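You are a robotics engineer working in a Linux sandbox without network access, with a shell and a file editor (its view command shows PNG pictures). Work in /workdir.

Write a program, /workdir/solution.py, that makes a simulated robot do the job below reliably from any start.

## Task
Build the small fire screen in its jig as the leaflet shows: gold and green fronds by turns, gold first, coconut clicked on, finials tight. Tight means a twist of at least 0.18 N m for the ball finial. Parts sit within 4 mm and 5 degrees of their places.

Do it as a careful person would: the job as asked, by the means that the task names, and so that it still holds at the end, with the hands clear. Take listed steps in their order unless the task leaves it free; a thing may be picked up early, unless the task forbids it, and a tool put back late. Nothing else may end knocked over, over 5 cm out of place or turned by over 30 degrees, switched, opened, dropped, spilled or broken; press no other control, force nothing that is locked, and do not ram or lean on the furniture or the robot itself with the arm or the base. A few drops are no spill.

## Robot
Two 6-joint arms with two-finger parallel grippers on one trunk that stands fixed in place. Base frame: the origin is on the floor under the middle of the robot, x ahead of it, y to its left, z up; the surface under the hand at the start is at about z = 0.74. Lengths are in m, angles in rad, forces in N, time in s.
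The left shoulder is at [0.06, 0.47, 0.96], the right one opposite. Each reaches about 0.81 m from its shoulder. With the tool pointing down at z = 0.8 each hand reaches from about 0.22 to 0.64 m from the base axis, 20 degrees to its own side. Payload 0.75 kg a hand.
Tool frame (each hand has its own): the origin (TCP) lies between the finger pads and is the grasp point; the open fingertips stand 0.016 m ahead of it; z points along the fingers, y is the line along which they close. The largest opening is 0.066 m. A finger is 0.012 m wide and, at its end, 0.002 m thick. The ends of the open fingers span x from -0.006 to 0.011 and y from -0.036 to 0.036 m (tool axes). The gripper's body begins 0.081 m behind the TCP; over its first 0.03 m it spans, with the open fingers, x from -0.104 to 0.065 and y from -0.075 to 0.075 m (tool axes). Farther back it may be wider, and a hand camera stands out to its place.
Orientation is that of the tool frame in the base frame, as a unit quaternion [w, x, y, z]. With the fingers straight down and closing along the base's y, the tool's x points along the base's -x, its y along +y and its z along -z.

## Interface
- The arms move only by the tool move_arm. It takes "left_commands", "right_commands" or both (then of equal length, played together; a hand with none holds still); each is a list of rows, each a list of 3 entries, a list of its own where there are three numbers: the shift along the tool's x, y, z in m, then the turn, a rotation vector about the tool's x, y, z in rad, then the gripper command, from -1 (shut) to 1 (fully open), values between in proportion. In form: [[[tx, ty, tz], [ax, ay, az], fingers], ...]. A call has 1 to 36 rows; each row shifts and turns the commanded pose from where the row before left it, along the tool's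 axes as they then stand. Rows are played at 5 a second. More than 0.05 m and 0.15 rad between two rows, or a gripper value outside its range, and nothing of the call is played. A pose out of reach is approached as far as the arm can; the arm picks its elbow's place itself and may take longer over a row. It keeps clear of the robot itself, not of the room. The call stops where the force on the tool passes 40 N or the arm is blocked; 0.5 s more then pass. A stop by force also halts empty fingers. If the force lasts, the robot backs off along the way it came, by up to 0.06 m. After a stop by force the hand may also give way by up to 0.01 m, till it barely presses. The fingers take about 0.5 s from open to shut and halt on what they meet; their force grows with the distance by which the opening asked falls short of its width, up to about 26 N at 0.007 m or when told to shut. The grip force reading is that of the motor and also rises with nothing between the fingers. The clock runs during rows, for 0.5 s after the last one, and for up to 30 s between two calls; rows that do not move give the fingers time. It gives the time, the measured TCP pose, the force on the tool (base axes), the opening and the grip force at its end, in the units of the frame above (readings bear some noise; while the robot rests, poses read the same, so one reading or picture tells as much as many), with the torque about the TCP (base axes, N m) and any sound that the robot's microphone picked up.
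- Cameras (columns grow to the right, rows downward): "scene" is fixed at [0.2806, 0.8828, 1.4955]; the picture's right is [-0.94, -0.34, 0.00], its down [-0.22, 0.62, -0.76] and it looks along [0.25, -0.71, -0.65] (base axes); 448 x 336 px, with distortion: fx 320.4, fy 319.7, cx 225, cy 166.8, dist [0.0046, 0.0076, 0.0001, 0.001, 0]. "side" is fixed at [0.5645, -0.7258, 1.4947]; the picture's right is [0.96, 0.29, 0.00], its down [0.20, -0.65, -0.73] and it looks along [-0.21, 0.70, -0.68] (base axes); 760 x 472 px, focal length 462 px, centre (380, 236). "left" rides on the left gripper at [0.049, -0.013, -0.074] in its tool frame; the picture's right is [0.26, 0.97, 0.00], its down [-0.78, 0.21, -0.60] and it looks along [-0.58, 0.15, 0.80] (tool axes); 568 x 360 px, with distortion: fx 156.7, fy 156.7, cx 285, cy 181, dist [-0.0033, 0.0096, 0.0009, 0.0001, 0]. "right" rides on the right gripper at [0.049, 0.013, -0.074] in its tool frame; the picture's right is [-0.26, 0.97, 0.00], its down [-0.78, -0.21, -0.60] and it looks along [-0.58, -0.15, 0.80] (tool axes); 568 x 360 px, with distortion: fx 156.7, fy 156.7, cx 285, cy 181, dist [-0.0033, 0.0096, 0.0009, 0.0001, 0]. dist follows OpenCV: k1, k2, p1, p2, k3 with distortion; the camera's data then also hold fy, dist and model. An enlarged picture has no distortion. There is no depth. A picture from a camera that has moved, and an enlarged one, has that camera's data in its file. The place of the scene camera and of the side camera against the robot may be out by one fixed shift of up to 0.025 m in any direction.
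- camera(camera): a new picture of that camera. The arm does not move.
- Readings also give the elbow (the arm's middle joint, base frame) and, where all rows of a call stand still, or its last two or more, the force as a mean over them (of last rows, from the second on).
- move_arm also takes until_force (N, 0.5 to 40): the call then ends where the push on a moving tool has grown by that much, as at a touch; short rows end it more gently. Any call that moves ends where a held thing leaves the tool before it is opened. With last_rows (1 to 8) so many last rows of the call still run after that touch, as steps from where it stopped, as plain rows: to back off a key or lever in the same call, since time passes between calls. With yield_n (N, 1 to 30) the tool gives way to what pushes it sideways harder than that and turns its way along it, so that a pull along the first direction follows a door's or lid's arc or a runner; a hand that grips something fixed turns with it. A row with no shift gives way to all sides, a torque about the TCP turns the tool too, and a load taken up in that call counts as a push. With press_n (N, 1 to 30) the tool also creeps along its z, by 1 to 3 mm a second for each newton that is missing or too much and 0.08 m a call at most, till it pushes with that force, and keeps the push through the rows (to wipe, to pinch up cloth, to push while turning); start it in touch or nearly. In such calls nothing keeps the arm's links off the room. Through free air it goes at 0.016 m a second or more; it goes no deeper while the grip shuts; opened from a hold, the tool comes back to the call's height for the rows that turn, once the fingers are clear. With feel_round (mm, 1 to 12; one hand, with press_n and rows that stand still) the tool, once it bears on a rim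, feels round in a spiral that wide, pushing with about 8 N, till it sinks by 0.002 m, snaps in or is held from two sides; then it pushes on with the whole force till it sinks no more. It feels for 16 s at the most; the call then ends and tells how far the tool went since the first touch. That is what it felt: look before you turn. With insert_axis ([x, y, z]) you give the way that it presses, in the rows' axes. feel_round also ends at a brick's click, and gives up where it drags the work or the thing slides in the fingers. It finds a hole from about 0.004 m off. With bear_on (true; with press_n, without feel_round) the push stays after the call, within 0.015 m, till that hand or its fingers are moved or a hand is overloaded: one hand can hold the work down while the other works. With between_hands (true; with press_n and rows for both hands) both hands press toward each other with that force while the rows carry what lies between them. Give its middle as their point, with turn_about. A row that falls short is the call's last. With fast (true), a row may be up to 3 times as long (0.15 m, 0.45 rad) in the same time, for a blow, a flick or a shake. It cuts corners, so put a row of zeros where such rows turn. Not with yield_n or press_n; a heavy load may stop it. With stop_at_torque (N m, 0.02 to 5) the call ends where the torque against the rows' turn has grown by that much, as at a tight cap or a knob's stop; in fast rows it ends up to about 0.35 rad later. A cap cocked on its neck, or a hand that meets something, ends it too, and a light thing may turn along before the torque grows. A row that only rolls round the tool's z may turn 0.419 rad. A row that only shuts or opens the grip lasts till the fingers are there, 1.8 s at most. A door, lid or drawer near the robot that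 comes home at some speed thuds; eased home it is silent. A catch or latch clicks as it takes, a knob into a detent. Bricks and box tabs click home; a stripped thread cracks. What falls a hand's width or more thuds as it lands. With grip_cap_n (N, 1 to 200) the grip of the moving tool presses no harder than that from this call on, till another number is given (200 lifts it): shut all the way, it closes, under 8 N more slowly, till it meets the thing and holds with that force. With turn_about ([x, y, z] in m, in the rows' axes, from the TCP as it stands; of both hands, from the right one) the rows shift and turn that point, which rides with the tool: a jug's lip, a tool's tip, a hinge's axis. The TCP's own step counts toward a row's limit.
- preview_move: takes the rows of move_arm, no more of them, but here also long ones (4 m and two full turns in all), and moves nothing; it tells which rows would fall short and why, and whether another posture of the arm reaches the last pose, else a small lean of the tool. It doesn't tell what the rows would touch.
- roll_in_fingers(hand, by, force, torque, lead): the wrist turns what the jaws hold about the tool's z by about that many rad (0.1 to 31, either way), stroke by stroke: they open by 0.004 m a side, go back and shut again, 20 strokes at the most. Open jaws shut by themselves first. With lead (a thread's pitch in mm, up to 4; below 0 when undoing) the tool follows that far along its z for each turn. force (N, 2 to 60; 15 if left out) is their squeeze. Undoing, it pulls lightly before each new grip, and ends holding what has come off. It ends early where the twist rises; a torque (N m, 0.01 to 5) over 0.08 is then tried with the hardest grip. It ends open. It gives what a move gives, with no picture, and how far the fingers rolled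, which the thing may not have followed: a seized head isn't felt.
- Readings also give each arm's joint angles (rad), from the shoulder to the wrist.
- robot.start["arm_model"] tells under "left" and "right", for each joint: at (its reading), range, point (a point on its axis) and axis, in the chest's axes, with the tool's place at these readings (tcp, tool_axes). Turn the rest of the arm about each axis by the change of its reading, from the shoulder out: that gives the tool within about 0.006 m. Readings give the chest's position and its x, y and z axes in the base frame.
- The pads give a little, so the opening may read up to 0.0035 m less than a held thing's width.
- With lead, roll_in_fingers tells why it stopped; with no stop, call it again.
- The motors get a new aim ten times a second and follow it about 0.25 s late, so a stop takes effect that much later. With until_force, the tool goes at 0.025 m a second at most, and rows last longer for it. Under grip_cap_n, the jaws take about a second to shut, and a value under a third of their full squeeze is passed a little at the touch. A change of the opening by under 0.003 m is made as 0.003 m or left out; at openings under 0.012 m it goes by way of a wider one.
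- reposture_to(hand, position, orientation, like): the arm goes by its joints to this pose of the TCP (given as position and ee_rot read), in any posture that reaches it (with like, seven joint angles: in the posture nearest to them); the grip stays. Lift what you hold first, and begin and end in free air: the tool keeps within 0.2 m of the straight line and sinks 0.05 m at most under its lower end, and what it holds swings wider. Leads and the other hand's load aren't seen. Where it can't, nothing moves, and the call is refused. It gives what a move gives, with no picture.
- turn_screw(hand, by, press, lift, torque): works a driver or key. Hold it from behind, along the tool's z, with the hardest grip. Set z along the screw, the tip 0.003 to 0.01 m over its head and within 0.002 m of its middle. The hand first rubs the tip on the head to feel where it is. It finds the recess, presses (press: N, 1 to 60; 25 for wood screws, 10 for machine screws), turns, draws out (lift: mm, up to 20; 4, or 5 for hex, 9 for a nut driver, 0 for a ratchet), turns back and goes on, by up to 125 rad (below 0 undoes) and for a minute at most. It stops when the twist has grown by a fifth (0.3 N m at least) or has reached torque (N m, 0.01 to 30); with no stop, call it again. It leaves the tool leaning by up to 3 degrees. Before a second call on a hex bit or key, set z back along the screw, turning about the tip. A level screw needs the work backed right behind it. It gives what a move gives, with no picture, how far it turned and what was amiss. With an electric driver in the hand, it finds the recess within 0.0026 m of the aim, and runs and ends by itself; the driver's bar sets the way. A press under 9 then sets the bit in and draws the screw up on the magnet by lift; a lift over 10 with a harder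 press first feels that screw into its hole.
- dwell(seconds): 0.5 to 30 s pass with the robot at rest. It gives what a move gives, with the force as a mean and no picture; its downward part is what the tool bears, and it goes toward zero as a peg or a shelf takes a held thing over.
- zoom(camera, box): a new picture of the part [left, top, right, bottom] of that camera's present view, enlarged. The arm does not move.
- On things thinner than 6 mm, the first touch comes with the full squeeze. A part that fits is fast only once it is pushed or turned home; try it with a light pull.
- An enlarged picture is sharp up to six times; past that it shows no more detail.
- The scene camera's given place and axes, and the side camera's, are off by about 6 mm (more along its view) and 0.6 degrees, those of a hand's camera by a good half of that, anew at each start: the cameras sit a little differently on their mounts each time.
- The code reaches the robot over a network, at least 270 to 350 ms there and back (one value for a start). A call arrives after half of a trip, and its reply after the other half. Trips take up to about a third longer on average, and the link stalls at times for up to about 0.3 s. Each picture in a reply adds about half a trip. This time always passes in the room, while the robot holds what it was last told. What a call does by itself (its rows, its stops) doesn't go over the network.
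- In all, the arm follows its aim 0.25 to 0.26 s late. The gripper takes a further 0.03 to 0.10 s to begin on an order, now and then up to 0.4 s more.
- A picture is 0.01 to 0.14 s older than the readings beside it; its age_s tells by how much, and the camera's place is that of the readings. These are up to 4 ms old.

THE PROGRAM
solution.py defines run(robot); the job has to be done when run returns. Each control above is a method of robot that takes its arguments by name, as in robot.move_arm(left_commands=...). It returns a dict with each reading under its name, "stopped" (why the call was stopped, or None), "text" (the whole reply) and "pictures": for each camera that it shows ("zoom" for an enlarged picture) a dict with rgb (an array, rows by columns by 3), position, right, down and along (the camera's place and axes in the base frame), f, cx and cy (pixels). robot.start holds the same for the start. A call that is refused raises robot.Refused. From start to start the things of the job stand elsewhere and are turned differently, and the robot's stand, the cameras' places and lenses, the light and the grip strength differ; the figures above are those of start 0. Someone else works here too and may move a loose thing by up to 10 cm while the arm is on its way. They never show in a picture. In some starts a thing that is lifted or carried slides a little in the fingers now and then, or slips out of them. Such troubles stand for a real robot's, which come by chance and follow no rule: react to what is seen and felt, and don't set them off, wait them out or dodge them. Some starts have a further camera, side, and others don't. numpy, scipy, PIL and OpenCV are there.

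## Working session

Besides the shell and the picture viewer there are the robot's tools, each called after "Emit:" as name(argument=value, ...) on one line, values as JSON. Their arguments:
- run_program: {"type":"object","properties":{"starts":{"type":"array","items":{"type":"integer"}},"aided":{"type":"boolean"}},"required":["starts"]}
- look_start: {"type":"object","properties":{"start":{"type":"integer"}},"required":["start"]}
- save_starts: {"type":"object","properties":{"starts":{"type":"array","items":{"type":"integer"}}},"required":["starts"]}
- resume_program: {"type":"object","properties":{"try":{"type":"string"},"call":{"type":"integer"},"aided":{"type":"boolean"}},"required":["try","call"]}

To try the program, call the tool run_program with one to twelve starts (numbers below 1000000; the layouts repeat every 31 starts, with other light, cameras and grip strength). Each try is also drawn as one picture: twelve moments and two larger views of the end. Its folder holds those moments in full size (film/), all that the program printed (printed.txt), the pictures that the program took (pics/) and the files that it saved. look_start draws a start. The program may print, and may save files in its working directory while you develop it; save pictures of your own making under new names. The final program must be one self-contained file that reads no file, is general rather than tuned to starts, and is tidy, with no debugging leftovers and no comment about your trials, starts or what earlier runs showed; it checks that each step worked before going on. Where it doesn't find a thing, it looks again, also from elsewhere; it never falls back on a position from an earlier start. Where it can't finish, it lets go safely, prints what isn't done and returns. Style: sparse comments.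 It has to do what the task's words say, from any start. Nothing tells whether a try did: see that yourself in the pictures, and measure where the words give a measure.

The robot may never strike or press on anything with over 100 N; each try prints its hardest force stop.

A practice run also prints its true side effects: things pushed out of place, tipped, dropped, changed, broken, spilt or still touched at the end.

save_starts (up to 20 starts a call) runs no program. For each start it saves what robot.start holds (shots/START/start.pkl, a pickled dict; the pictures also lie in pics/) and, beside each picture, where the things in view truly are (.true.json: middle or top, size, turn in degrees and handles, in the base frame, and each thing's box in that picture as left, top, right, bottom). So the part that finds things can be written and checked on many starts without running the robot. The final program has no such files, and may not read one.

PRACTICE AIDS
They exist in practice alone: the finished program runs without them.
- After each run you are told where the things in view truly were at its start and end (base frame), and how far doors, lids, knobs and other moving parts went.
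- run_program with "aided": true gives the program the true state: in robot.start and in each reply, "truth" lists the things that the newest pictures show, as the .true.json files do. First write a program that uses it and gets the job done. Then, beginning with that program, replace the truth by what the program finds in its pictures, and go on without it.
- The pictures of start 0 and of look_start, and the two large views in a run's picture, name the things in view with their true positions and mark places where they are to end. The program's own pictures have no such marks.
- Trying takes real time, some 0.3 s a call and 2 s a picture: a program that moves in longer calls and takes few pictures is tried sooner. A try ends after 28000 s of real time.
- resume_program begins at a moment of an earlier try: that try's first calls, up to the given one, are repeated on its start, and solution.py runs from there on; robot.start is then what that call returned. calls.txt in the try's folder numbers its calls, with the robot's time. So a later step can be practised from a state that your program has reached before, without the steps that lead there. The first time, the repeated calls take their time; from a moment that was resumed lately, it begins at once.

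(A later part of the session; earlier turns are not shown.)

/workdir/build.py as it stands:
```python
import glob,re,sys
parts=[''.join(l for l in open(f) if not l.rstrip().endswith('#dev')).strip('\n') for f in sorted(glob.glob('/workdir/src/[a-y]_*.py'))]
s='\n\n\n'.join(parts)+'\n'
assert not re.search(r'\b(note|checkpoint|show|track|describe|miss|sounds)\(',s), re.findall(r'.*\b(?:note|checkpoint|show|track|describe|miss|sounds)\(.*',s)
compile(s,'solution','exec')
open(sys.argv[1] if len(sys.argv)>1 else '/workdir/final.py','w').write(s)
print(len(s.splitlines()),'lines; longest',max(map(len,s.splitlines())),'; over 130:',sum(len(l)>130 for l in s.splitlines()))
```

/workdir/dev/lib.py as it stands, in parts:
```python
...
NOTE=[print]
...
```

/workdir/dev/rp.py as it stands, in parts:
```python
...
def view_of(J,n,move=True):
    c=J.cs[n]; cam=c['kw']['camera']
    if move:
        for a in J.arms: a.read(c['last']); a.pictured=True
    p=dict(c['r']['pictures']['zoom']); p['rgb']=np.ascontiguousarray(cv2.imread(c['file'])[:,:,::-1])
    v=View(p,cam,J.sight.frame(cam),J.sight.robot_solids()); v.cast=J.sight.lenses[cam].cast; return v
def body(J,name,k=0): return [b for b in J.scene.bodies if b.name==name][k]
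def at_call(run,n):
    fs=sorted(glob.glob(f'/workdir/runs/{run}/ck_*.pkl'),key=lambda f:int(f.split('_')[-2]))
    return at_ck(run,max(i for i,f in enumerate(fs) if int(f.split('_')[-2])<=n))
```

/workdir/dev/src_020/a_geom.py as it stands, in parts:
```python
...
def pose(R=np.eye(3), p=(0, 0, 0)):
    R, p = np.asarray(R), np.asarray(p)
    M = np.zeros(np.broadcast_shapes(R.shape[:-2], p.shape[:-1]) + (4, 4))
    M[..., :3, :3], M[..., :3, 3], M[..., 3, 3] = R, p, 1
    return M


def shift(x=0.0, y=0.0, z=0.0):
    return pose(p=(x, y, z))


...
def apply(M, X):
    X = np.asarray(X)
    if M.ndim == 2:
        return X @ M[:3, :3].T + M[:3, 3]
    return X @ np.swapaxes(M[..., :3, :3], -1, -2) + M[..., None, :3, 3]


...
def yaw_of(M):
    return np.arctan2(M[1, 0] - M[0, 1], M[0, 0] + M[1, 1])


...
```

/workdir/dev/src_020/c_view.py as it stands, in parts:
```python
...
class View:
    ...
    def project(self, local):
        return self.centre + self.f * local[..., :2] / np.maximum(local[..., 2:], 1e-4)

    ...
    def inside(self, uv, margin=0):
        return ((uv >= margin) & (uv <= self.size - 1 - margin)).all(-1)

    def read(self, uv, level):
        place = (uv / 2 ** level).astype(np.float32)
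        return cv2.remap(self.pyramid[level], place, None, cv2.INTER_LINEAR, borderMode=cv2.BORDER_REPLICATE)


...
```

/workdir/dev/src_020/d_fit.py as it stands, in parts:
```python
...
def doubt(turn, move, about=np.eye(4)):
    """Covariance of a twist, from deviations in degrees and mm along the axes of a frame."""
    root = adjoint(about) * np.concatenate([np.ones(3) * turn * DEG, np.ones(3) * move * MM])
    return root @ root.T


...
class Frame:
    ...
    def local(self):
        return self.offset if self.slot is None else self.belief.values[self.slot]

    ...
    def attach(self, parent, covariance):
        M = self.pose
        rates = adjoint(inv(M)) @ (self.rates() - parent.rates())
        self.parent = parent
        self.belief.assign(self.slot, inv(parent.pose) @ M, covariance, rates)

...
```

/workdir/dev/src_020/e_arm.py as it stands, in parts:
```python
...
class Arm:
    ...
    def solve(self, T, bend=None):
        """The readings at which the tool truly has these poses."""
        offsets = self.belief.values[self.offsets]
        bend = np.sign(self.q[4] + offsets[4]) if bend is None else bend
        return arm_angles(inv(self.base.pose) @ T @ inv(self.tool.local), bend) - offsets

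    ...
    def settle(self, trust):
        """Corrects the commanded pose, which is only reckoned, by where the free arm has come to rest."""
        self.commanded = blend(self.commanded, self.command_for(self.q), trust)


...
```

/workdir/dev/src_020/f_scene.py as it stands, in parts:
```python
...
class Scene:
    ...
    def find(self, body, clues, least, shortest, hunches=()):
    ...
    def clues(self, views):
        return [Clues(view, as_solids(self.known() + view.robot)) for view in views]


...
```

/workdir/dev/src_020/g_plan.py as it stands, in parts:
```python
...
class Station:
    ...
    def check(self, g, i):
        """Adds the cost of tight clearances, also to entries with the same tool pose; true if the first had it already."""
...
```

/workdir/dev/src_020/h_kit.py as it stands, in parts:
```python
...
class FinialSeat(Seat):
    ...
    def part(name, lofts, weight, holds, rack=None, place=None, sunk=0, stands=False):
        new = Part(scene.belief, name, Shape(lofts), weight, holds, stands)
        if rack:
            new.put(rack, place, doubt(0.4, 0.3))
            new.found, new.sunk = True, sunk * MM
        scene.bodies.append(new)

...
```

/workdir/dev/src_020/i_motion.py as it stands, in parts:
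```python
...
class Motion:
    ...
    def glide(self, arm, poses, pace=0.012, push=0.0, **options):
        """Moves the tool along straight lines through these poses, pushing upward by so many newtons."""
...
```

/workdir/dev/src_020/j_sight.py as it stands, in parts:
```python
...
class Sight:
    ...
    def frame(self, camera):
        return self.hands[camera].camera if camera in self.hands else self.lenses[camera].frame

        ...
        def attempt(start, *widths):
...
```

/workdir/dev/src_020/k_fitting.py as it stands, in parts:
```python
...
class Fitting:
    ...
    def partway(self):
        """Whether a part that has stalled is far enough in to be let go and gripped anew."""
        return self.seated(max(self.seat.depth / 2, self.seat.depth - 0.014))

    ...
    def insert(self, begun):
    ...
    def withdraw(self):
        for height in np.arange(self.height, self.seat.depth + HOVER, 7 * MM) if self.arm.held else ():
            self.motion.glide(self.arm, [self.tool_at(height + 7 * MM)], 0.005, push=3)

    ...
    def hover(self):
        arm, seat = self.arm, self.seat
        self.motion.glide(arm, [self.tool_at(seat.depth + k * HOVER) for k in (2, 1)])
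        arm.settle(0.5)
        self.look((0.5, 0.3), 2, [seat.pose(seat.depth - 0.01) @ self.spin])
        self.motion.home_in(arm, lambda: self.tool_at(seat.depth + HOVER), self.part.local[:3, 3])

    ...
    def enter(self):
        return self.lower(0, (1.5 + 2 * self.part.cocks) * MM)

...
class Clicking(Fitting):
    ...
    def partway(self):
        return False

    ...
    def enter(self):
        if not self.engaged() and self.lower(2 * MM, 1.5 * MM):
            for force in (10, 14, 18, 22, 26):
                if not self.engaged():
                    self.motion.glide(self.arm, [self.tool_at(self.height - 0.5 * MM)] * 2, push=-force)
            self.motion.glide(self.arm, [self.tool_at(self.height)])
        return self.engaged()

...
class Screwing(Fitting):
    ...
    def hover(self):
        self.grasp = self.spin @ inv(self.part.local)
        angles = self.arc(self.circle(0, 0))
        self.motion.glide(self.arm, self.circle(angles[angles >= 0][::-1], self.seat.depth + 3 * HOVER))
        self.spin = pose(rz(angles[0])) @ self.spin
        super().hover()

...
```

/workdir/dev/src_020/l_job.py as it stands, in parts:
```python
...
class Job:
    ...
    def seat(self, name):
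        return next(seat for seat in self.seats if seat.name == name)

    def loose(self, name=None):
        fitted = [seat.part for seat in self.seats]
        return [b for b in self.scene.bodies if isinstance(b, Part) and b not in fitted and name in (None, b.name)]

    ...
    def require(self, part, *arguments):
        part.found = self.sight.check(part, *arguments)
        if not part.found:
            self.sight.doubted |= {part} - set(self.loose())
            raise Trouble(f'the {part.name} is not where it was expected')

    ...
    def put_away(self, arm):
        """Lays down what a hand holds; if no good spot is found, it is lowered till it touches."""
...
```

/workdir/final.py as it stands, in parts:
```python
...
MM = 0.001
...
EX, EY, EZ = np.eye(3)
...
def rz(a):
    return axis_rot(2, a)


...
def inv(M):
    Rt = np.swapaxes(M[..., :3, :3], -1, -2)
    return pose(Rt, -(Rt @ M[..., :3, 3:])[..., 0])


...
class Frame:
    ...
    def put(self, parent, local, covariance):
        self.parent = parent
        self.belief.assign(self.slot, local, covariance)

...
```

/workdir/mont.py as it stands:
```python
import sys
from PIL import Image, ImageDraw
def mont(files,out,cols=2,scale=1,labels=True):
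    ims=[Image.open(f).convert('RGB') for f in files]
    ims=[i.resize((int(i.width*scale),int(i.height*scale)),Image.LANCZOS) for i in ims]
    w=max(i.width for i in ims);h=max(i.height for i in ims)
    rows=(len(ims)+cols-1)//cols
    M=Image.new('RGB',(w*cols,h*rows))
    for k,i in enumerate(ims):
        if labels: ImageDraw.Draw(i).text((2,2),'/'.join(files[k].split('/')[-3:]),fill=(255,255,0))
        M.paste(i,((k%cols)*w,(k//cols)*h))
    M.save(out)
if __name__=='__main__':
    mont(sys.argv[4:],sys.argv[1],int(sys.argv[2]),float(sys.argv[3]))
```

```bash
cd /workdir; cat src/j_sight.py; cat src/h_kit.py
```

```text
# ---------------------------------------------------------------- looking

class Sight:
    """Takes pictures and keeps the scene in step with them."""

    def __init__(self, robot, scene, motion):
        self.robot, self.scene, self.motion, self.arms = robot, scene, motion, motion.arms
        self.lenses, self.hands, self.doubted = {}, {arm.name: arm for arm in self.arms}, set()
        for name, picture in robot.start['pictures'].items():
            slot = None if name in self.hands else scene.belief.add(camera_pose(picture), doubt(0.6, 14))
            self.lenses[name] = View(picture, name, Frame(scene.belief, None, slot), [])

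    def frame(self, camera):
        return self.hands[camera].camera if camera in self.hands else self.lenses[camera].frame

    def robot_solids(self):
        return [solid for arm in self.arms for solid in arm.solids]

    def picture(self, camera, X=None):
        """A picture, enlarged to frame the points X if they are given."""
        lens, frame = self.lenses[camera], self.frame(camera)
        uv = np.array([(0, 0), lens.size]) if X is None else np.clip(lens.project(apply(inv(frame.pose), X)), 0, lens.size)
        half = np.clip((np.ptp(uv, axis=0) / lens.size).max() / 2, 1 / 12, 1 / 2) * lens.size
        middle = np.clip((uv.min(0) + uv.max(0)) / 2, half, lens.size - half)
        reply = self.robot.zoom(camera=camera, box=[int(round(v)) for v in (*(middle - half), *(middle + half))])
        view = View(reply['pictures']['zoom'], camera, frame, self.robot_solids())
        view.cast = lens.cast
        for arm in self.arms:
            arm.pictured = True
        return view

    def visible(self, camera, body):
        """The share of a body that nothing else hides from a camera."""
        lens, C, X = self.lenses[camera], self.frame(camera).pose, apply(body.pose, body.dots)
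        others = as_solids([b for b in self.scene.known() if b is not body] + self.robot_solids())
        clear = first_hits(others, C[:3, 3], unit(X - C[:3, 3]))[0] > norm(X - C[:3, 3])
        return np.mean(clear & lens.inside(lens.project(apply(inv(C), X))))

    def best_cameras(self, body):
        """The cameras that see a body, each next one adding the most to those before it."""
        gains, known, order = {}, 0.03 * np.eye(3), []
        for camera, lens in self.lenses.items():
            share, line = self.visible(camera, body), body.middle - self.frame(camera).pose[:3, 3]
            if share > 0.15:
                gains[camera] = share ** 2 * (np.eye(3) - np.outer(unit(line), unit(line))) / (1 + 400 * norm(line) / lens.f)
        while gains:
            order.append(max(gains, key=lambda c: np.linalg.det(known + gains[c])))
            known = known + gains.pop(order[-1])
        return order

    def close_ups(self, cameras, X, margin):
        X = (X[:, None] + margin * np.concatenate([np.eye(3), -np.eye(3)])).reshape(-1, 3)
        return [self.picture(camera, X) for camera in cameras]

    def swings(self, arm, views):
        """The turns between the pads that best explain where the colours of a held part are seen."""
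        part, axes = arm.held, [EY] + [arm.held.local[:3, 0]] * (not arm.grip.firm)
        turns = np.array([turn_about(a * DEG * axis, 8 * MM * EZ) for a in range(-180, 180, 3) for axis in axes])
        others, M = [b for b in self.scene.known() if b is not part], arm.tool.pose @ turns @ part.local
        votes = sum(Clues(view, as_solids(others + view.robot)).agreement(M, *part.shape.surface(150)) for view in views)
        return turns[np.argsort(-votes)[[0, 4, 12]]]

    def check(self, part, slack, count=2, hosts=(), around=(), starts=(np.eye(4),)):
        """Measures a part anew, which may have shifted by slack (degrees, mm); false if it is not seen there."""
        scene, bodies, cameras, views = self.scene, [part], self.best_cameras(part), []
        X = np.concatenate([apply(M, part.dots) for M in (part.pose, *around)])
        if isinstance(part.parent, Body):
            hosts = [*hosts, part.parent]
        elif not hosts:
            fixtures = [b for b in scene.known() if not isinstance(b, Part)]
            hosts = sorted(fixtures, key=lambda b: norm(b.middle - part.middle))[:2]
        for host in hosts:
            while isinstance(host, Body) and host not in bodies:
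                host.loosen(host.wobble)
                bodies, host = bodies + [host], host.parent
        bodies += [f for arm in self.arms for f in arm.fingers if norm(arm.tool.pose[:3, 3] - part.middle) < 0.2]
        state, trials = scene.belief.state(), []

        def attempt(start, *widths):
            scene.belief.restore(state)
            scene.belief.values[part.slot] = start @ part.local
            for k in widths:
                part.loosen(k ** 2 * doubt(*slack, shift(*part.balance)))
                matches = scene.fit(views, bodies, 24 * k)
            show(scene, views, part, matches, state)  #dev
            share, length = matches[part]
            trials.append((share * (length > 80), scene.belief.state(), matches))
            return trials[-1][0] > 0.7

        views += self.close_ups(cameras[:count], X, 0.015)
        if not max(attempt(start, 1) for start in starts):
            views += self.close_ups(cameras[count:], X, 0.03)
            trials.clear()
            any(attempt(np.eye(4), *widths) for widths in ((1,), (4, 1)))
        for arm in self.arms:
            if arm.held is part and max(trial[0] for trial in trials) < 0.62:
                scene.belief.restore(state)
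                tip = arm.tool.pose[:3, 3]
                views[:] = self.areas([tip], 1.2 * norm(apply(part.pose, part.dots) - tip).max())
                any(attempt(turn, 4, 1) for turn in self.swings(arm, views))
        share, outcome, matches = max(trials, key=lambda trial: trial[0])
        scene.belief.restore(outcome if share > 0.55 else state)
        self.cast_doubt({b: m for b, m in matches.items() if b is not part})
        return share > 0.55

    def cast_doubt(self, matches):
        self.doubted |= {b for b, (share, length) in matches.items()
                         if isinstance(b, Body) and b.name not in ('jig', 'easel') and share < 0.42 and length > 300}

    def inspect(self, parts):
        """Looks over the whole of what is built."""
        X = np.concatenate([apply(part.pose, part.dots) for part in parts])
        for part in parts:
            part.loosen(9 * part.wobble)
        matches = self.scene.fit(self.close_ups(self.lenses, X, 0.02), [self.scene.jig, *parts])
        note('inspect', [round(float(m[0]), 2) for m in matches.values()])  #dev
        self.cast_doubt(matches)

    def tour(self, offset):
        """Pictures of the whole table from the hands' lookouts, shifted sideways by offset, and from the fixed cameras."""
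        views = []
        for poses in zip(*[lookouts(arm.side) for arm in self.arms]):
            self.motion.sweep([arm.solve(shift(y=arm.side * offset) @ T, 1) for arm, T in zip(self.arms, poses)])
            views += [self.picture(camera) for camera in self.hands]
        return views + [self.picture(camera) for camera in self.lenses if camera not in self.hands]

    def search(self, body, clues):
        """Looks closely at the places where the clues suggest that a loose thing lies."""
        scene, body.found = self.scene, False
        for M, _ in scene.guesses(body, clues):
            body.put(scene.ground, M, 0)
            views = self.close_ups(self.best_cameras(body)[:3], body.middle[None], body.shape.reach + 0.03)
            if views:
                scene.find(body, scene.clues(views), 0.65, 150, [M])
            if body.found:
                for c in clues:
                    c.add(as_solids([body]))
                return

    def areas(self, spots, radius):
        """Enlarged pictures of these stretches of the table, from each camera that faces them."""
        return [view for spot in spots for camera, lens in self.lenses.items()
                if lens.inside(lens.project(apply(inv(self.frame(camera).pose), spot)))
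                for view in self.close_ups([camera], spot + radius * np.array([EX, EY, -EX, -EY]), 0.03)]

    def relocate(self, rack):
        """Finds a rack that may have been shifted."""
        state, rack.found = self.scene.belief.state(), False
        self.search(rack, self.scene.clues(self.areas([np.append(rack.middle[:2], TABLE_Z)], 0.26)))
        if not rack.found:
            self.scene.belief.restore(state)
        rack.found = True

    def hunt(self, part, likely=()):
        """Seeks a lost part at the likely spots, then all over the table, then from other sides."""
        scene, part.found = self.scene, False
        table = apply(scene.jig.pose, [(x, y, 0) for x in (-0.17, 0.07) for y in (-0.5, -0.25, 0, 0.25, 0.5)])
        for stage in range(0 if likely else 1, 4):
            for arm in self.arms:
                if stage < 2 or arm.held:
                    self.motion.park(arm)
                else:
                    self.motion.travel(arm, lookouts(arm.side)[stage - 2])
            self.search(part, scene.clues(self.areas(table if stage else likely, max(0.14, part.shape.reach + 0.05))))
            if part.found:
                return
        raise Lost(f'the {part.name} cannot be found')

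    def calibrate(self, views):
        """Takes each camera's colour cast from the table, and the hands' cameras' mounts from the fingers."""
        for camera, lens in self.lenses.items():
            own = [view for view in views if view.camera == camera]
            lens.cast = colour_cast(np.concatenate([table_pixels(view) for view in own]))
            for view in own:
                view.cast = lens.cast
            for view in own[:3] if camera in self.hands else ():
                self.scene.fit([view], [f for f in view.robot if f.parent is view.frame.parent and f.shape in FINGERS])

    def find_fixtures(self):
        """Tours the table till jig and racks are found; returns the last tour's clues."""
        scene = self.scene
        fixtures = [b for b in scene.bodies if not isinstance(b, Part)]
        for offset in (0, 0.03, -0.03):
            views = self.tour(offset)
            self.calibrate(views)
            scene.register(views, fixtures[:2])
            clues = scene.clues(views)
            for body in fixtures:
                if not body.found:
                    scene.find(body, clues, 0.35 if body.name == 'easel' else 0.55, 500)
            if all(body.found or body.name == 'easel' for body in fixtures):
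                break
        if not scene.jig.found:
            raise Lost('the jig cannot be found')
        return clues

    def survey(self):
        """Calibrates cameras and arms, and finds everything on the table."""
        scene = self.scene
        self.motion.sweep([arm.q - (0, 0.25, 0, 0, 0, 0) for arm in self.arms], 1)
        clues = self.find_fixtures()
        state = scene.belief.state()
        matches = scene.fit([c.view for c in clues], scene.known(), shrink=0.1)
        scene.belief.restore(state)
        note('survey', {b.name: round(float(m[0]), 2) for b, m in matches.items()})  #dev
        parts = [b for b in scene.bodies if isinstance(b, Part)]
        for part in parts:
            part.found = part.known and matches[part][0] > 0.3
        for part in parts:
            if not part.found:
                self.search(part, clues)
        for part in parts:
            if not part.found:
                with suppress(Lost):
                    self.hunt(part)
# ---------------------------------------------------------------- the kit

FROND_KINDS = 'drooping', 'arching', 'rising', 'upright'
SPINDLE_Y, TRUNK_TOP, SPINDLE_TOP, HUB = 29.9, 98.7, 170.4, 8.0


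def at(x=0.0, y=0.0, z=0.0, R=np.eye(3)):
    return pose(R, np.array([x, y, z]) * MM)


def both_ways(*azimuths):
    return [a + half for a in azimuths for half in (0, 180)]


def foot_holds():
    pin = [Hold(at(z=70), 12.8, AROUND, (2, 10)), Hold(at(z=83), 12.8, AROUND, (2, 10), 0.4)]
    return [*pin, Hold(at(z=38), 23.8, AROUND, (8,), 0.5), *[Hold(at(x, 0, 26), 7.6, (0, 180), (9,), 1) for x in (-30, 30)]]


def rail_holds(low, high):
    """Round the bar, the more aslant the shallower so as to miss the channel, or across bar and channel."""
    slants = [(4, (2,)), (12, (2, 7)), (24, (7, 10)), (30, (9, 11)), (36, (11, 12.5))]
    holds = []
    for y in range(-60, 61, 15):
        holds += [Hold(at(0, y, 12.1, rx(90 * DEG)), 21.8, both_ways(90 - a, 90 + a), depths, a / 24) for a, depths in slants]
        holds.append(Hold(at(0, y, (low + high) / 2, rx(90 * DEG)), high - low, (0, 180), (6,), 5))
    return holds


def trunk_holds():
    flats = both_ways(0, 15, 75, 90, 105, 165)
    stations = [(0, 8, 2, 22.5), (1.3, 20, 11, 22.2), (7.6, 40, 21, 21.2), (16.6, 60, 28, 20.4), (27.2, 80, 23, 19.4)]
    stem = [Hold(at(0, y, z, rx(-lean * DEG)), width, AROUND, (4, 11), max(40 - z, 0) / 20) for y, z, lean, width in stations]
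    return [*stem, Hold(at(z=-16), 10.2, flats, (11,), 2), *[Hold(at(0, SPINDLE_Y, z), 7.2, flats, (10,), 2) for z in (108, 125)]]


def frond_holds(kind, side):
    """Round the hub, on its faces or the blade's; a frond that lies flat also aslant or by the blade's edges."""
    stations, slants = spline(FROND_RIBS[kind], 9), np.array([0, 18, -18, 36, -36]) * DEG
    rib = stations[:, :3] * (1, side, 1)
    holds = [Hold(at(z=HUB - 1.2), 20.8, both_ways(*range(50, 131, 10)), (10,))]
    holds += [Hold(at(z=HUB / 2, R=rx(np.pi / 2 + a)), HUB * np.cos(a) + 20.8 * np.sin(abs(a)), (0, 180), (8, 13),
                   2 + 25 * abs(a), a == 0) for a in slants]
    for k in range(1, 7):
        along = unit(rib[k + 1] - rib[k - 1])
        across = unit(cross(EX, along))
        frame = at(*rib[k], np.column_stack([across, cross(along, across), along]))
        if k < 6:
            holds.append(Hold(frame, 5, (0, 180), (6,), 4 + 0.6 * k))
        holds += [Hold(frame @ pose(ry(a)), 2 * stations[k, 3] / np.cos(a) + 14 * np.tan(abs(a)) + 3, (90, 270), (13, 17),
                       60 + 15 * abs(a) + 2 * abs(k - 3), False) for a in slants]
    return holds


def upright_holds():
    return [Hold(at(z=z), 21.6, AROUND, (2,), cost) for z, cost in ((50, 2.5), (90, 0.3), (130, 0), (180, 0.4))]


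def panel_holds():
    return [Hold(at(x, 0, 198.4), 4.8, (0, 180), (0, 7), abs(x) / 100) for x in range(-50, 51, 10)]


def finial_holds():
    return [Hold(at(z=27.6), 26.6, AROUND, (4,)), Hold(at(z=20.5, R=rx(np.pi / 2)), 41, (0, 180), (9,), 5)]


class Seat:
    """A place in the screen: what goes there, on which hosts, and how far it slides down to get there."""
    most_visits, strictness = 3, (1, 1, 1)

    def __init__(self, name, hosts, offset, symmetry, depth):
        self.name, self.hosts, self.offset, self.depth, self.part = name, hosts, offset, depth * MM, None
        self.spins, self.visits = pose(rz(np.arange(symmetry) * 2 * np.pi / symmetry)), 0

    def pose(self, height=0.0):
        ends = [(host.part.pose if host.part else host.pose()) @ self.offset @ shift(z=height) for host in self.hosts]
        if len(ends) == 1:
            return ends[0]
        left, right = (M[:3, 3] for M in ends)
        y = unit(left - right)
        x = unit(cross(y, EZ))
        return pose(np.column_stack([x, y, cross(x, y)]), (left + right) / 2)

    def targets(self):
        return self.pose() @ self.spins

    def approach(self):
        """Moves of the seated part to the poses by which it comes, the nearest first."""
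        return np.array([shift(-8 * MM * (len(self.hosts) - 1), 0, self.depth + 10 * MM)])

    def way(self, daring):
        """All moves of the seated part that the hand must be able to make."""
        return np.concatenate([upward(self.depth + 3 * MM), self.approach()])

    def resumed(self, part, daring):
        """Targets and way for a part that is partway in."""
        return self.pose() @ pose(rz([yaw_of(inv(self.pose()) @ part.pose)])), self.way(daring)

    def misfit(self, M):
        """Height of a pose above the seat, its distance from the seat's axis, and its turn."""
        D = inv(self.pose()) @ M
        turn = tilt_of(D) if len(self.spins) > 2 else norm(rotvec(D @ self.spins)).min()
        return D[2, 3], norm(D[:2, 3] * self.strictness[:2]), turn * self.strictness[2]

    def fits(self, M, within=None):
        """Whether a pose is in line with the seat and no higher above it than within, or than pictures can tell."""
        (height, aside, turn), droops = self.misfit(M), 'frond' in self.name
        return height < (within or (3.5 + 2 * droops) * MM) and aside < 3.5 * MM and turn < (11 + 5 * droops) * DEG

    def bears(self, part):
        """Whether a part has been left partway in, and is better pushed on than drawn out."""
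        hosted = part.known and isinstance(part.parent, Body)
        return hosted and self.visits < self.most_visits and self.fits(part.pose, self.depth + MM)


class CoconutSeat(Seat):
    most_visits, strictness = np.inf, (0.4, 0.4, 1)


class PanelSeat(Seat):
    most_visits, strictness = np.inf, (0.4, 0.8, 0.7)

    def resumed(self, part, daring):
        return part.pose[None], upward(4 * MM)

    def targets(self):
        """The panel may lean toward the robot where the arm would not reach otherwise."""
        return np.concatenate([self.pose() @ pose(rx(-lean * DEG)) @ self.spins for lean in range(13)])

    def approach(self):
        """The panel slides in between the left upright and the tree, and then turns into line."""
        pivot = apply(self.pose(), 0.04 * EX)
        turns = [shift(z=self.depth + lift * MM) @ turn_about(yaw * DEG * EZ, pivot) for yaw, lift in ((7, 9), (20, 35))]
        return np.array(turns + [pose(p=rz(20 * DEG) @ EY * d) @ turns[-1] for d in (0.05, 0.12, 0.2, 0.31)])


class TopSeat(Seat):
    most_visits, strictness = 6, (0.45, 0.8, 0.8)


class FinialSeat(Seat):
    most_visits, strictness = np.inf, (0.4, 0.4, 1)

    def way(self, daring):
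        half = np.interp(daring, (0, 3 * MM), (36, 12)) * DEG
        strokes = [turn_about(share * half * EZ, self.pose()[:3, 3]) for share in (0.5, 1, 0.5, 0, -0.5, -1)]
        return np.concatenate([super().way(daring), strokes])


def stock(scene):
    """Adds fixtures and parts to the scene, the racked ones in their places on the racks."""
    def fixture(name, lofts):
        scene.bodies.append(Body(scene.belief, name, Shape(lofts)))
        return scene.bodies[-1]

    def part(name, lofts, weight, holds, rack=None, place=None, sunk=0, stands=False):
        new = Part(scene.belief, name, Shape(lofts), weight, holds, stands)
        if rack:
            new.put(rack, place, doubt(0.4, 0.3))
            new.found, new.sunk = True, sunk * MM
        scene.bodies.append(new)

    rack = fixture('rail rack', rail_rack_shape())
    scene.jig = fixture('jig', jig_shape())
    part('socketed rail', socketed_rail_shape(), 4.2, rail_holds(1.2, 43.1), rack, at(45, 0, 35), 33)
    part('plain rail', plain_rail_shape(), 3.1, rail_holds(-11, 23), rack, at(-45, 0, 35), 33)
    for colour, side, lofts in (('green', -1, green_rack_shape()), ('gold', 1, gold_rack_shape())):
        rack = fixture(colour + ' rack', lofts)
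        for kind, (x, z) in enumerate(FROND_POSTS):
            place = at(x, 0, z + 0.4, rx(-side * 2.5 * DEG))
            part(f'{FROND_KINDS[kind]} {colour} frond', frond_shape(kind, side), 0.2, frond_holds(kind, side), rack, place, 13)
    rack = fixture('foot rack', foot_rack_shape())
    for x, y in UPRIGHT_PEGS:
        part('upright', upright_shape(), 2.0, upright_holds(), rack, at(x, y, 18), 22, stands=True)
    part('panel', panel_shape(), 5.8, panel_holds(), fixture('panel rack', panel_rack_shape()), at(z=18), 37)
    fixture('easel', easel_shape())
    part('trunk', trunk_shape(), 1.4, trunk_holds())
    for _ in range(2):
        part('foot', foot_shape(), 2.4, foot_holds())
    for _ in range(2):
        part('finial', finial_shape(), 0.4, finial_holds(), stands=True)
    part('coconut', coconut_shape(), 0.2, [Hold(at(z=15), 22, AROUND, (6, 11))], stands=True)


def leaflet(jig):
    """The seats in the order of assembly."""
    base = Seat('jig', [], None, 1, 0)
    base.part = jig
    feet = [Seat('foot', [base], at(0, y, 8.6), 2, 22) for y in (160, -160)]
    rail = Seat('socketed rail', feet, at(z=44.2), 1, 50)
    trunk = Seat('trunk', [rail], at(-42.1, -88, 28.8), 1, 27)
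    names = [f'{kind} {colour} frond' for kind in FROND_KINDS for colour in ('gold', 'green')]
    *heights, crown = TRUNK_TOP + HUB * np.arange(9)
    fronds = [Seat(name, [trunk], at(0, SPINDLE_Y, z), 1, SPINDLE_TOP - z) for name, z in zip(names, heights)]
    coconut = CoconutSeat('coconut', [trunk], at(0, SPINDLE_Y, crown + 3), 18, SPINDLE_TOP - crown)
    uprights = [Seat('upright', [foot], at(z=68.4), 18, 26) for foot in feet]
    panel = PanelSeat('panel', [rail], at(z=22.4, R=rz(90 * DEG)), 2, 20)
    top = TopSeat('plain rail', uprights, at(z=201.4), 2, 34)
    finials = [FinialSeat('finial', [upright], at(z=227.5), 54, 8) for upright in uprights]
    return [*feet, rail, trunk, *fronds, coconut, *uprights, panel, top, *finials]
```

```bash
cd /workdir; ./lv 20 190 684 735 170 | head -120; grep -n "def settle" -A14 src/e_arm.py; grep -n "def cocks" -B1 -A4 src/*.py | head -12; grep -n "cocks" src/f_scene.py src/g_plan.py | head
```

```text
684 look upright [rds] [-0.2 -3.4 -2.4] [0.4 -0.2 2.5] upright:0.51 foot rack:1.00
684 look upright [rds] [0.2 -3.7 -9.4] [0.3 -0.3 3.5] upright:0.53 foot rack:1.00
688 look upright [srld] [-0.2 -3.1 3.7] [-0.1 -0.4 22.2] upright:0.56 foot rack:0.96
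688 look upright [srld] [0.1 -3.1 -8.1] [0.6 -0.2 -15.2] upright:0.55 foot rack:0.98
688 look upright [srld] [-2.1 -0.1 -20.5] [2.9 2.1 -13.7] upright:0.43 foot rack:0.99
692 look upright [rdl] [-7.4 -7.7 -0.2] [-3.3 2.9 3.] upright:0.23 foot:0.33
693 look upright [rdls] [-8.2 -8.3 -1.2] [-3.7 3. -6.5] upright:0.25 foot:0.41
693 look upright [rdls] [-9.6 -17.8 -2.9] [-6.8 4.2 6.7] upright:0.38 foot:0.54
697 look upright [srld] [50.7 68.5 27.] [32. -24.4 5.9] upright:0.19 foot:0.51
697 look upright [srld] [52.4 72.7 23.1] [31.8 -24.9 7.6] upright:0.15 foot:0.54
697 look upright [srld] [28.1 53.4 7.1] [24. -11.9 -3.8] upright:0.22 foot:0.53
697 TROUBLE the upright is not where it was expected
702 look upright [rds] [-7.6 -7.3 15.8] [-5.6 -16.6 -8.9] upright:0.55 foot rack:0.00
702 look upright [rds] [-7.5 -7.2 15.7] [-8.6 -19.4 -11.4] upright:0.55 foot rack:0.00
702 look upright [rds] [-0.4 -0.2 22.8] [1.6 -9.4 -2.8] upright:0.60 foot rack:0.00
706 look upright [srld] [-11.7 -10.6 11.6] [4.2 -6.8 -0.4] upright:0.52 foot rack:0.00
706 look upright [srld] [-8.3 -7.3 14.8] [13.5 2.5 7.5] upright:0.54 foot rack:0.00
706 look upright [srld] [-3.7 -2.7 19.4] [21.8 11. 14.5] upright:0.57 foot rack:0.00
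706 plan upright [0.58] ['fit right at [5, 3, 140] tilt 40>77 1.2 0.9']
710 look upright [rdl] [-3.4 -3.6 1.] [-1.8 1.2 -0.6] upright:0.43 foot:0.52
711 look upright [rdls] [-1.8 -4.8 1.] [-2.5 0.4 -0.5] upright:0.38 foot:0.58
711 look upright [rdls] [-1.8 -4.9 1.] [-2.5 0.4 -0.2] upright:0.40 foot:0.56
715 look upright [srld] [15.8 63.5 -5.1] [24.5 -7.8 6.3] upright:0.22 foot:0.63
715 look upright [srld] [31. 107.7 49.2] [50.5 -14.5 -1.3] upright:0.13 foot:0.59
715 look upright [srld] [11.8 70.3 14.6] [30.3 -9.9 13.3] upright:0.15 foot:0.65
715 TROUBLE the upright is not where it was expected
717 review foot rack
724 find foot rack [([0.35, 3119.11]), ([0.4, 3289.2]), ([0.3 , 3144.97])] [(0.4, [602, -127, 739]), (0.3, [636, -177, 740])]
728 look upright [rds] [-1.8 -2.1 5.3] [0.9 -2.6 -0.5] upright:0.59 foot rack:0.00
728 look upright [rds] [-1.7 -2.1 5.3] [1. -2.5 -0.4] upright:0.59 foot rack:0.00
728 look upright [rds] [1.7 1.5 9.] [11. 7.5 9.6] upright:0.59 foot rack:0.00
732 look upright [srld] [15.7 15.6 23.4] [10.7 7.2 9.2] upright:0.93 foot rack:0.00
732 plan upright [0.48] ['fit right at [4, 4, 171] tilt 39>78 1.2 1.2']
164:    def settle(self, trust):
165-        """Corrects the commanded pose, which is only reckoned, by where the free arm has come to rest."""
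166-        self.commanded = blend(self.commanded, self.command_for(self.q), trust)
167-
168-
169-def paced(corners, pace):
170-    """Joint angles, one set per row, along straight joint moves with the tool going about pace a row."""
171-    path = []
172-    for a, b in zip(corners[:-1], corners[1:]):
173-        T = arm_links(np.linspace(a, b, 9))[2]
174-        steps = inv(T[:-1]) @ T[1:]
175-        turn = min(0.125, 5 * pace)
176-        count = max(8 * norm(steps[:, :3, 3]).max() / pace, 8 * norm(rotvec(steps)).max() / turn, np.abs(b - a).max() / 0.16)
177-        path += list(np.linspace(a, b, int(count) + 2)[1:])
178-    before = path[-2] if len(path) > 1 else corners[0]
src/f_scene.py:56:        self.stands, self.cocks, self.sunk, self.shunned, self.last_rest = stands, 'frond' in name, 0.0, [], None
src/f_scene.py:82:        return turn_about(self.cocks * (norm(lever) > 0.015) * angle * cross(EZ, unit(lever)), 4 * MM * EZ)
src/g_plan.py:156:            berth = self.part.cocks * np.clip(0.2 * (-2 * MM - PAD_POINTS[:, 2]), 0, 4 * MM)
src/g_plan.py:370:        elif part.cocks and lifting and isinstance(part.parent, Body):
src/g_plan.py:405:            spots, flat = self.free_poses(part, coming), part.cocks and part.parent is self.scene.ground
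```

```bash
cd /workdir; cat > dev/t2.py <<'EOF'
import sys
sys.path.insert(0,'/workdir/dev'); from ed import sub
sub('h_kit', "most_visits, strictness = 3, (1, 1, 1)", "most_visits, strictness = 3, (0.55, 0.55, 1)")
sub('j_sight',
"""    def best_cameras(self, body):""",
"""    def faces(self, camera, spot):
        lens = self.lenses[camera]
        return lens.inside(lens.project(apply(inv(self.frame(camera).pose), spot)))

    def best_cameras(self, body):""",
"""        return [view for spot in spots for camera, lens in self.lenses.items()
                if lens.inside(lens.project(apply(inv(self.frame(camera).pose), spot)))
""",
"""        return [view for spot in spots for camera in self.lenses if self.faces(camera, spot)
""",
"scene.find(body, scene.clues(views), 0.65, 150, [M])",
"scene.find(body, scene.clues(views), 0.65 if isinstance(body, Part) else 0.55, 150, [M])")
sub('k_fitting',
"""        self.spin = pose(rz(yaw_of(inv(seat.pose()) @ leg.target)))
""",
"""        self.spin, self.retries = pose(rz(yaw_of(inv(seat.pose()) @ leg.target))), 0
""",
"""        self.job.require(self.part, slack, count, self.hosts, around)
""",
"""        blind = not self.job.sight.faces(self.arm.name, self.seat.pose()[:3, 3])
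        self.job.require(self.part, slack, count + blind + 2 * self.retries, self.hosts, around)
""",
"""        for attempt in range(3):
            if attempt or not begun:
                self.hover()
            if self.enter() or self.partway():
                return
            self.withdraw()
""",
"""        while self.retries < 3:
            if self.retries or not begun:
                self.hover()
            if self.enter() or self.partway():
                return
            self.withdraw()
            self.retries += 1
""",
"panel.local[:3, 3] * (0, 1, 1)), doubt((1, 0.2, 0), (2, 0.3, 1)))", "panel.local[2, 3] * EZ), doubt((1, 0.2, 0), (2, 0.3, 1)))")
sub('i_motion',
"""        goal, path = arm.solve(T, np.sign(bend)), []
""",
"""        goal, path, flips = arm.solve(T, np.sign(bend)), [], bend * arm.q[4] < 0
""",
"""arm.q)  #dev
        arm.settle(0.35)
""",
"""arm.q)  #dev
        arm.settle(0.85 if flips else 0.35)
""")
sub('l_job',
"""        for arm in self.arms:
            with suppress(Trouble):
                if arm.held:
                    self.put_away(arm)
""",
"""        for arm in 2 * self.arms:  # one hand may pass its part to the other
            with suppress(Trouble):
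                if arm.held:
                    self.put_away(arm)
""")
EOF
python dev/t2.py; python build.py; python dev/lint.py | head -5; grep -n "def inside" -A4 src/c_view.py; grep -n "def route" -A32 src/g_plan.py
```

```text
2995 lines; longest 130 ; over 130: 0
once: ['__len__', '__getitem__']
attrs never read: set()
unused in way {'daring'}
unused in resumed {'daring'}
shadows shift z
91:    def inside(self, uv, margin=0):
92-        return ((uv >= margin) & (uv <= self.size - 1 - margin)).all(-1)
93-
94-    def read(self, uv, level):
95-        place = (uv / 2 ** level).astype(np.float32)
416:    def route(self, arm, goal, opening):
417-        """Corners of a clear path in joint space; the wrist straightens only in free air, as a move of its own."""
418-        other, held = self.arms[1 - self.arms.index(arm)], arm.held
419-        solids = self.solids(held) + as_solids(other.solids)
420-        X, radii = hand_balls(opening)
421-        carried = len(X)
422-        if held:
423-            X, radii = np.concatenate([X, apply(held.local, held.cover.centres)]), np.concatenate([radii, held.cover.radii])
424-
425-        def twist(q):
426-            if not held:
427-                return np.zeros(len(q))
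428-            return strain(held.weight, held.local[:3, :3] @ (held.balance - arm.grip.point), arm.links(q)[2])
429-
430-        def clearance(q):
431-            upper, fore, tool = arm.links(q)
432-            Y, (limbs, thickness) = apply(tool, X), arm_balls(upper, fore)
433-            clear = gap(solids, np.concatenate([Y, limbs], 1), np.concatenate([radii, thickness]), 0.02)
434-            own = np.concatenate([apply(inv(upper), Y), apply(inv(fore), Y[:, carried:])], 1)
435-            return np.minimum(clear, gap([(LINK, np.eye(4), 0)], own, 0, 0.02))
436-
437-        def sweep(a, b):
438-            return norm(apply(arm.links(a)[2], X[::6]) - apply(arm.links(b)[2], X[::6])).max(-1)
439-
440-        def passable(q):
441-            wanted = np.min([c - 1.5 * MM + 0.08 * sweep(q, end) for c, end in zip(tight, ends)], 0)
442-            return (clearance(q) > np.minimum(wanted, 0.016)) & (twist(q) < max(twist(ends).max(), 0.4) + count / 60)
443-
444-        def open_edge(a, b):
445-            line = np.linspace(a, b, 5)
446-            line = np.linspace(a, b, int(4 * sweep(line[1:], line[:-1]).max() / 0.015) + 4)[1:-1]
447-            return passable(line[1::5]).all() and passable(line).all()
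448-
```

```bash
cd /workdir; d=$(ls -d */020*190* 020*190* 2>/dev/null | head -1); echo $d; cat lv | head -5; awk '$1>=672 && $1<=691' $d/printed.txt | cut -c1-190 | head -40; ls $d | grep -E "look_06(7[5-9]|8)" ; sed -n 448,480p src/g_plan.py
```

```text
runs/020_start190
#!/bin/bash
/workdir/ls_ 0$1_start$2 $3 $4 ${5:-140} | grep -v "lean [-0-9.]* \(True\|False\)" | awk '!(/look panel/ && seen[$1]++)'
look_0677_117.jpg
look_0683_118.jpg
look_0684_119.jpg
look_0684_120.jpg
look_0688_121.jpg
look_0688_122.jpg
look_0688_123.jpg

        ends = np.array([arm.q, goal])
        tight, rng, count = clearance(ends), self.rng, 24
        if arm.q[4] * goal[4] > 0 and open_edge(*ends):
            return list(ends)
        for count in (24, 60, 120):
            side = rng.integers(2, size=count)
            moves = rng.uniform((-0.7, -0.5, 0), (0.3, 0.5, 1), (count, 3)) * rng.uniform(0.03, 0.3, (count, 1))
            side[:8], moves[:8] = [0, 1] * 4, np.outer(np.repeat([0.03, 0.07, 0.13, 0.22], 2), EZ)
            share = np.where(np.arange(count) < 0.7 * count, side, rng.random(count))
            along = np.array([blend(*arm.links(ends)[2], t) for t in share])
            raised = arm.solve(pose(p=moves) @ along, np.sign(ends[side, 4]))
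            mix = rng.random((count, 1)) + 0.25 * rng.normal(size=(count, 6))
            between = mix * ends[0] + (1 - mix) * ends[1] + rng.normal(size=(count, 6)) * count / 200
            between[:, 1:3] += rng.uniform((-0.9, 0), (-0.1, 0.6), (count, 2))
            flips = between[:count // 3 * (arm.q[4] * goal[4] < 0)] * (1, 1, 1, 1, 0, 1)
            nodes = np.concatenate([raised, between] + [flips + (0, 0, 0, 0, bend, 0) for bend in (0.25, -0.25)])
            nodes = np.concatenate([ends, nodes[(leeway(nodes) > 0.03) & passable(nodes)]])
            change = np.abs(nodes[:, None] - nodes)
            length = norm(change * (2, 2, 2, 1, 1, 0.7)) + 0.2
            length[(np.outer(nodes[:, 4], nodes[:, 4]) < 0) & (np.delete(change, 4, -1).max(-1) > 0)] = np.inf
            length += 50 * (arm.overloaded(nodes) & (nodes[:, 1, None] < nodes[:, 1]))
            cleared = set()
            for _ in range(3 * count):
                distance, before = dijkstra(length, indices=1, return_predecessors=True)
                if np.isinf(distance[0]):
                    break
                path = [0]
                while path[-1] != 1:
                    path.append(before[path[-1]])
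                for i, j in zip(path, path[1:]):
                    if (i, j) not in cleared and not open_edge(nodes[i], nodes[j]):
                        length[i, j] = length[j, i] = np.inf
```

```bash
cd /workdir/dev; (timeout 200 python p5.py 019_183@0 > /tmp/k1.txt 2>&1 &) ; (timeout 200 python p5.py 35 > /tmp/k2.txt 2>&1 &); sleep 1; echo started
```

```text
started
```

```bash
cd /workdir; ./lv 20 190 672 690 190 | head -30; rm -f v/*; d=runs/020_start190; python mont.py v/a.png 1 0.8 $d/look_0683_118.jpg $d/look_0688_121.jpg
```

```text
672 look upright [ds] [-0.1 -0.7 -0.5] [0.1 -0.7 -3.6] upright:0.90/1350
672 misfit [-1.41 0.08 0.61] [0. -0.1 -1.4] [0.1 -0.6 -5.1]
673 ===== upright call 673 MB 270 328
673 plan upright [1.1] ['fit right at [0, 0, 130] tilt 71>68 1.1 1.0']
677 look upright [rd] [0.1 -0.2 0.1] [-0.5 -0.4 4.6] upright:0.97 foot rack:0.99
680 grip upright 20.2 21.6
681 glide 2 [0.4 1. 3.8] [0.5 -0.3 0.2] [-0.4 0.4 0.2] [0.03 0.01 -0.08] 
683 look upright [rd] [-0.7 -2.8 -3.2] [0.4 -0.2 2.8] upright:0.59 foot rack:1.00
684 look upright [rds] [-0.2 -3.4 -2.4] [0.4 -0.2 2.5] upright:0.51 foot rack:1.00
684 look upright [rds] [0.2 -3.7 -9.4] [0.3 -0.3 3.5] upright:0.53 foot rack:1.00
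688 look upright [srld] [-0.2 -3.1 3.7] [-0.1 -0.4 22.2] upright:0.56 foot rack:0.96
688 look upright [srld] [0.1 -3.1 -8.1] [0.6 -0.2 -15.2] upright:0.55 foot rack:0.98
688 look upright [srld] [-2.1 -0.1 -20.5] [2.9 2.1 -13.7] upright:0.43 foot rack:0.99
```

View /workdir/v/a.png

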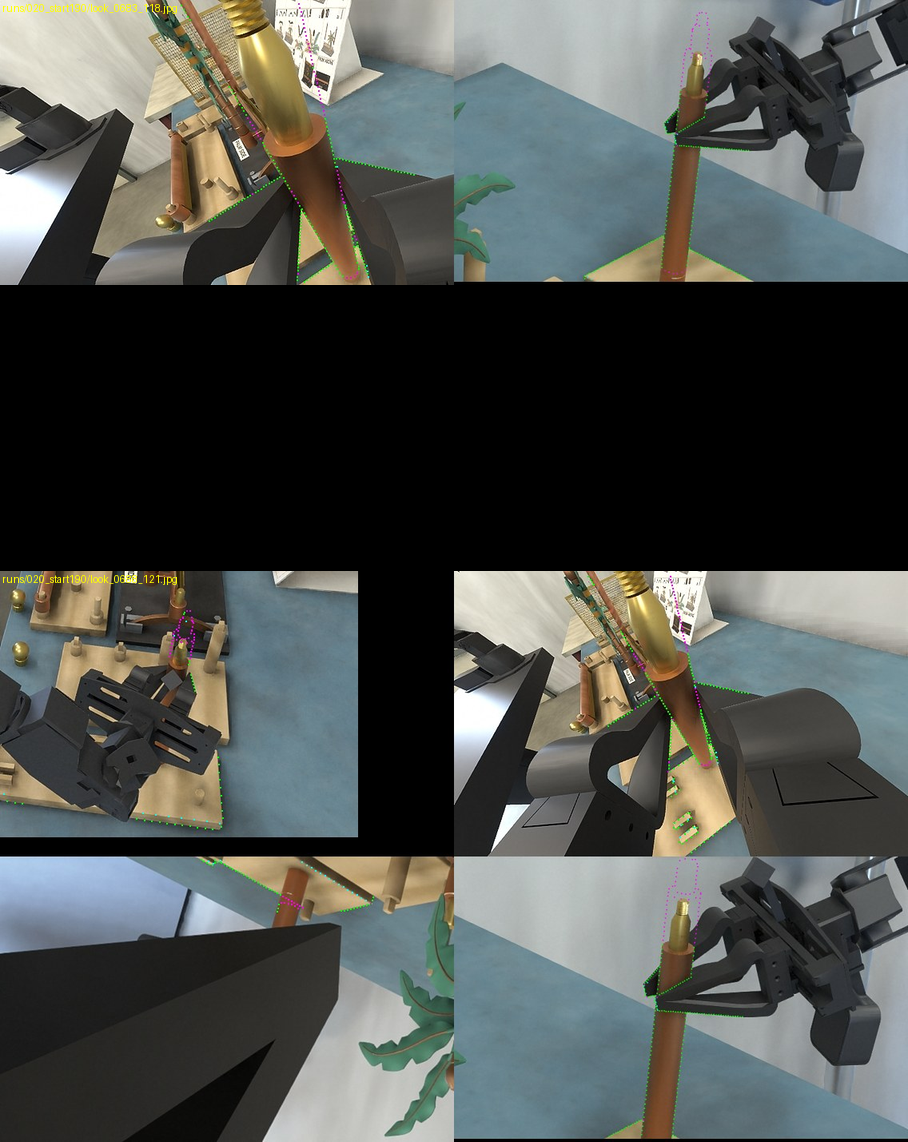

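```bash
cd /workdir; cat > dev/t2.py <<'EOF'
import sys
sys.path.insert(0,'/workdir/dev'); from ed import sub
sub('j_sight',
"""        for arm in self.arms:
            if arm.held is part and max(trial[0] for trial in trials) < 0.62:
""",
"""        for arm in self.arms:
            if arm.held is part and max(trial[0] for trial in trials) < 0.7 and not part.cocks:
                any(attempt(pose(p=-slide * MM * arm.tool.pose[2, :3]), 1) for slide in (12, 24, 36, 50))
            if arm.held is part and max(trial[0] for trial in trials) < 0.62:
""")
sub('l_job',
"""        self.motion.glide(arm, [T], 0.005)
        part.put(host, place, doubt(1, 0.7))
""",
"""        slide = max((start - T @ part.local)[2, 3], 0) * (not part.cocks)
        self.motion.glide(arm, [shift(z=slide) @ T], 0.005)
        part.put(host, place, doubt(1, 0.7))
""")
EOF
python dev/t2.py; python build.py; cat dev/rp.py | head -40; head -30 dev/replay.py; tail -3 /tmp/k1.txt /tmp/k2.txt | cut -c1-200
```

```text
2998 lines; longest 130 ; over 130: 0
"offline state from a run's checkpoint"
from lib import *
from p1 import Fake
def at_ck(run,k=0):
    f=sorted(glob.glob(f'/workdir/runs/{run}/ck_*.pkl'),key=lambda f:int(f.split('_')[-2]))[k]; d=pickle.load(open(f,'rb'))
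    r=Fake(run); r.start=d['start']
    for p in r.start['pictures'].values(): p['rgb']=np.zeros(p['shape'],np.uint8)
    J=Job(r); restore(J,d['snap']); J.cs={c['n']:c for c in r.cs}; return J
def view_of(J,n,move=True):
    c=J.cs[n]; cam=c['kw']['camera']
    if move:
        for a in J.arms: a.read(c['last']); a.pictured=True
    p=dict(c['r']['pictures']['zoom']); p['rgb']=np.ascontiguousarray(cv2.imread(c['file'])[:,:,::-1])
    v=View(p,cam,J.sight.frame(cam),J.sight.robot_solids()); v.cast=J.sight.lenses[cam].cast; return v
def body(J,name,k=0): return [b for b in J.scene.bodies if b.name==name][k]
def at_call(run,n):
    fs=sorted(glob.glob(f'/workdir/runs/{run}/ck_*.pkl'),key=lambda f:int(f.split('_')[-2]))
    return at_ck(run,max(i for i,f in enumerate(fs) if int(f.split('_')[-2])<=n))
"replays the survey of a run; prints memory"
from lib import *
from p1 import Fake
import resource
class Replay(Fake):
    def __getattr__(s,name):
        if name.startswith('_'): raise AttributeError(name)
        def call(**kw):
            s.k+=1; c=s.cs[s.k]; assert c['name']==name,(s.k,c['name'],name)
            r=dict(c['r'])
            if name=='zoom':
                assert c['kw']['camera']==kw['camera']
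                r['pictures']={'zoom':{**r['pictures']['zoom'],'rgb':np.ascontiguousarray(cv2.imread(c['file'])[:,:,::-1])}}
            return r
        return call
r=Replay(sys.argv[1]); r.cs=r.cs[:170]; print(mb(),sum('file' in c for c in r.cs))
J=Job(r); print(mb()); NOTE[0]=lambda *a:print(str(a[:2])[:40],mb()) if a[0]!='register' else 0
J.sight.survey(); print(mb())
tail: option used in invalid context -- 3
```

```bash
cd /workdir/dev; cat > t3.py <<'EOF'
from rp import *
J=at_call('020_start190',674)
NOTE[0]=lambda *a:print(str(a)[:150])
arm=J.arms[1]; part=J.loose('upright')[0]
calls=iter([676,677,682,683,684,685,686,687,688])
J.sight.picture=lambda cam,X=None: view_of(J,next(calls))
for a in J.arms: a.read(J.cs[676]['last'])
print(J.sight.check(part,(1.5,1.5)))
for a in J.arms: a.read(J.cs[680]['r'])
part.attach(arm.tool,doubt(1,1)); arm.held=part
class G: firm=True
arm.grip=G
for a in J.arms: a.read(J.cs[681]['r'])
z=part.pose[2,3]
print(J.sight.check(part,(3,2),2,[body(J,'foot rack')]), (part.pose[2,3]-z)*1e3)
EOF
timeout 60 python t3.py 2>&1 | tail -14 | cut -c1-200; for f in /tmp/k1.txt /tmp/k2.txt; do tail -n 3 $f | cut -c1-200; done
```

```text
('look', 'upright', ['right', 'side'], '[ 0.  -0.1  0. ]mm [-0.4 -0.3  3.7]deg', 'upright:0.98/1722 foot rack:0.99/807')
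True
('look', 'upright', ['right', 'side'], '[-1.1 -2.4 -3.1]mm [ 0.4 -0.1  4.1]deg', 'upright:0.61/1496 foot rack:1.00/320')
('look', 'upright', ['right', 'side', 'scene'], '[-1.1 -2.4 -3.1]mm [ 0.4 -0.1  4.2]deg', 'upright:0.52/1764 foot rack:1.00/344')
('look', 'upright', ['right', 'side', 'scene'], '[-0.7 -2.9 -3.2]mm [ 0.1 -0.3 22.5]deg', 'upright:0.50/1756 foot rack:0.99/340')
('look', 'upright', ['right', 'side', 'scene'], '[ -0.9  -2.3 -12.8]mm [ 0.4 -0.1  3.8]deg', 'upright:0.52/1820 foot rack:1.00/348')
('look', 'upright', ['right', 'side', 'scene'], '[ -0.1  -2.9 -29.9]mm [ 0.2 -0.3  2.4]deg', 'upright:0.66/1680 foot rack:1.00/344')
('look', 'upright', ['right', 'side', 'scene'], '[ -0.6  -1.8 -38.4]mm [0.6 0.  3.4]deg', 'upright:0.91/1582 foot rack:1.00/344')
True -38.38236534597461
  glide 0.0 [-0. -0.  0.]mm [0. 0. 0.]deg [0 0 0] [0.  0.  0.4] 
  misfit [0. 0. 0.] [0. 0. 0.]mm [-0.  0. 64.]deg
019_183@0 [0.59 0.11] rigo:L>RkL(9s) upgr:R>LkR(10s) plra:2.6 ('l', [0.47, -0.17, -0.87], [89.0, 192.0]) 0.4 ('l', [1.0, -0.0, 0.0], [116.0, 160.0]) L sim 1312 cpu 66
  glide 0.0 [-0.  0.  0.]mm [0. 0. 0.]deg [0 0 0] [0.  0.  0.4] 
  misfit [0. 0. 0.] [0. 0. 0.]mm [ 0.   0.  -1.3]deg
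35 [0.59 0.05] argo:L>RkL(8s) argr:R>LkR(9s) rigo:L>RkL(9s) upgo:L>RkL(9s) plra:3.3 ('l', [0.38, -0.33, -0.87], [87.0, 190.0]) 0.4 ('l', [0.99, -0.02, -0.1], [120.0, 163.0]) L sim 1398 cpu 74
```

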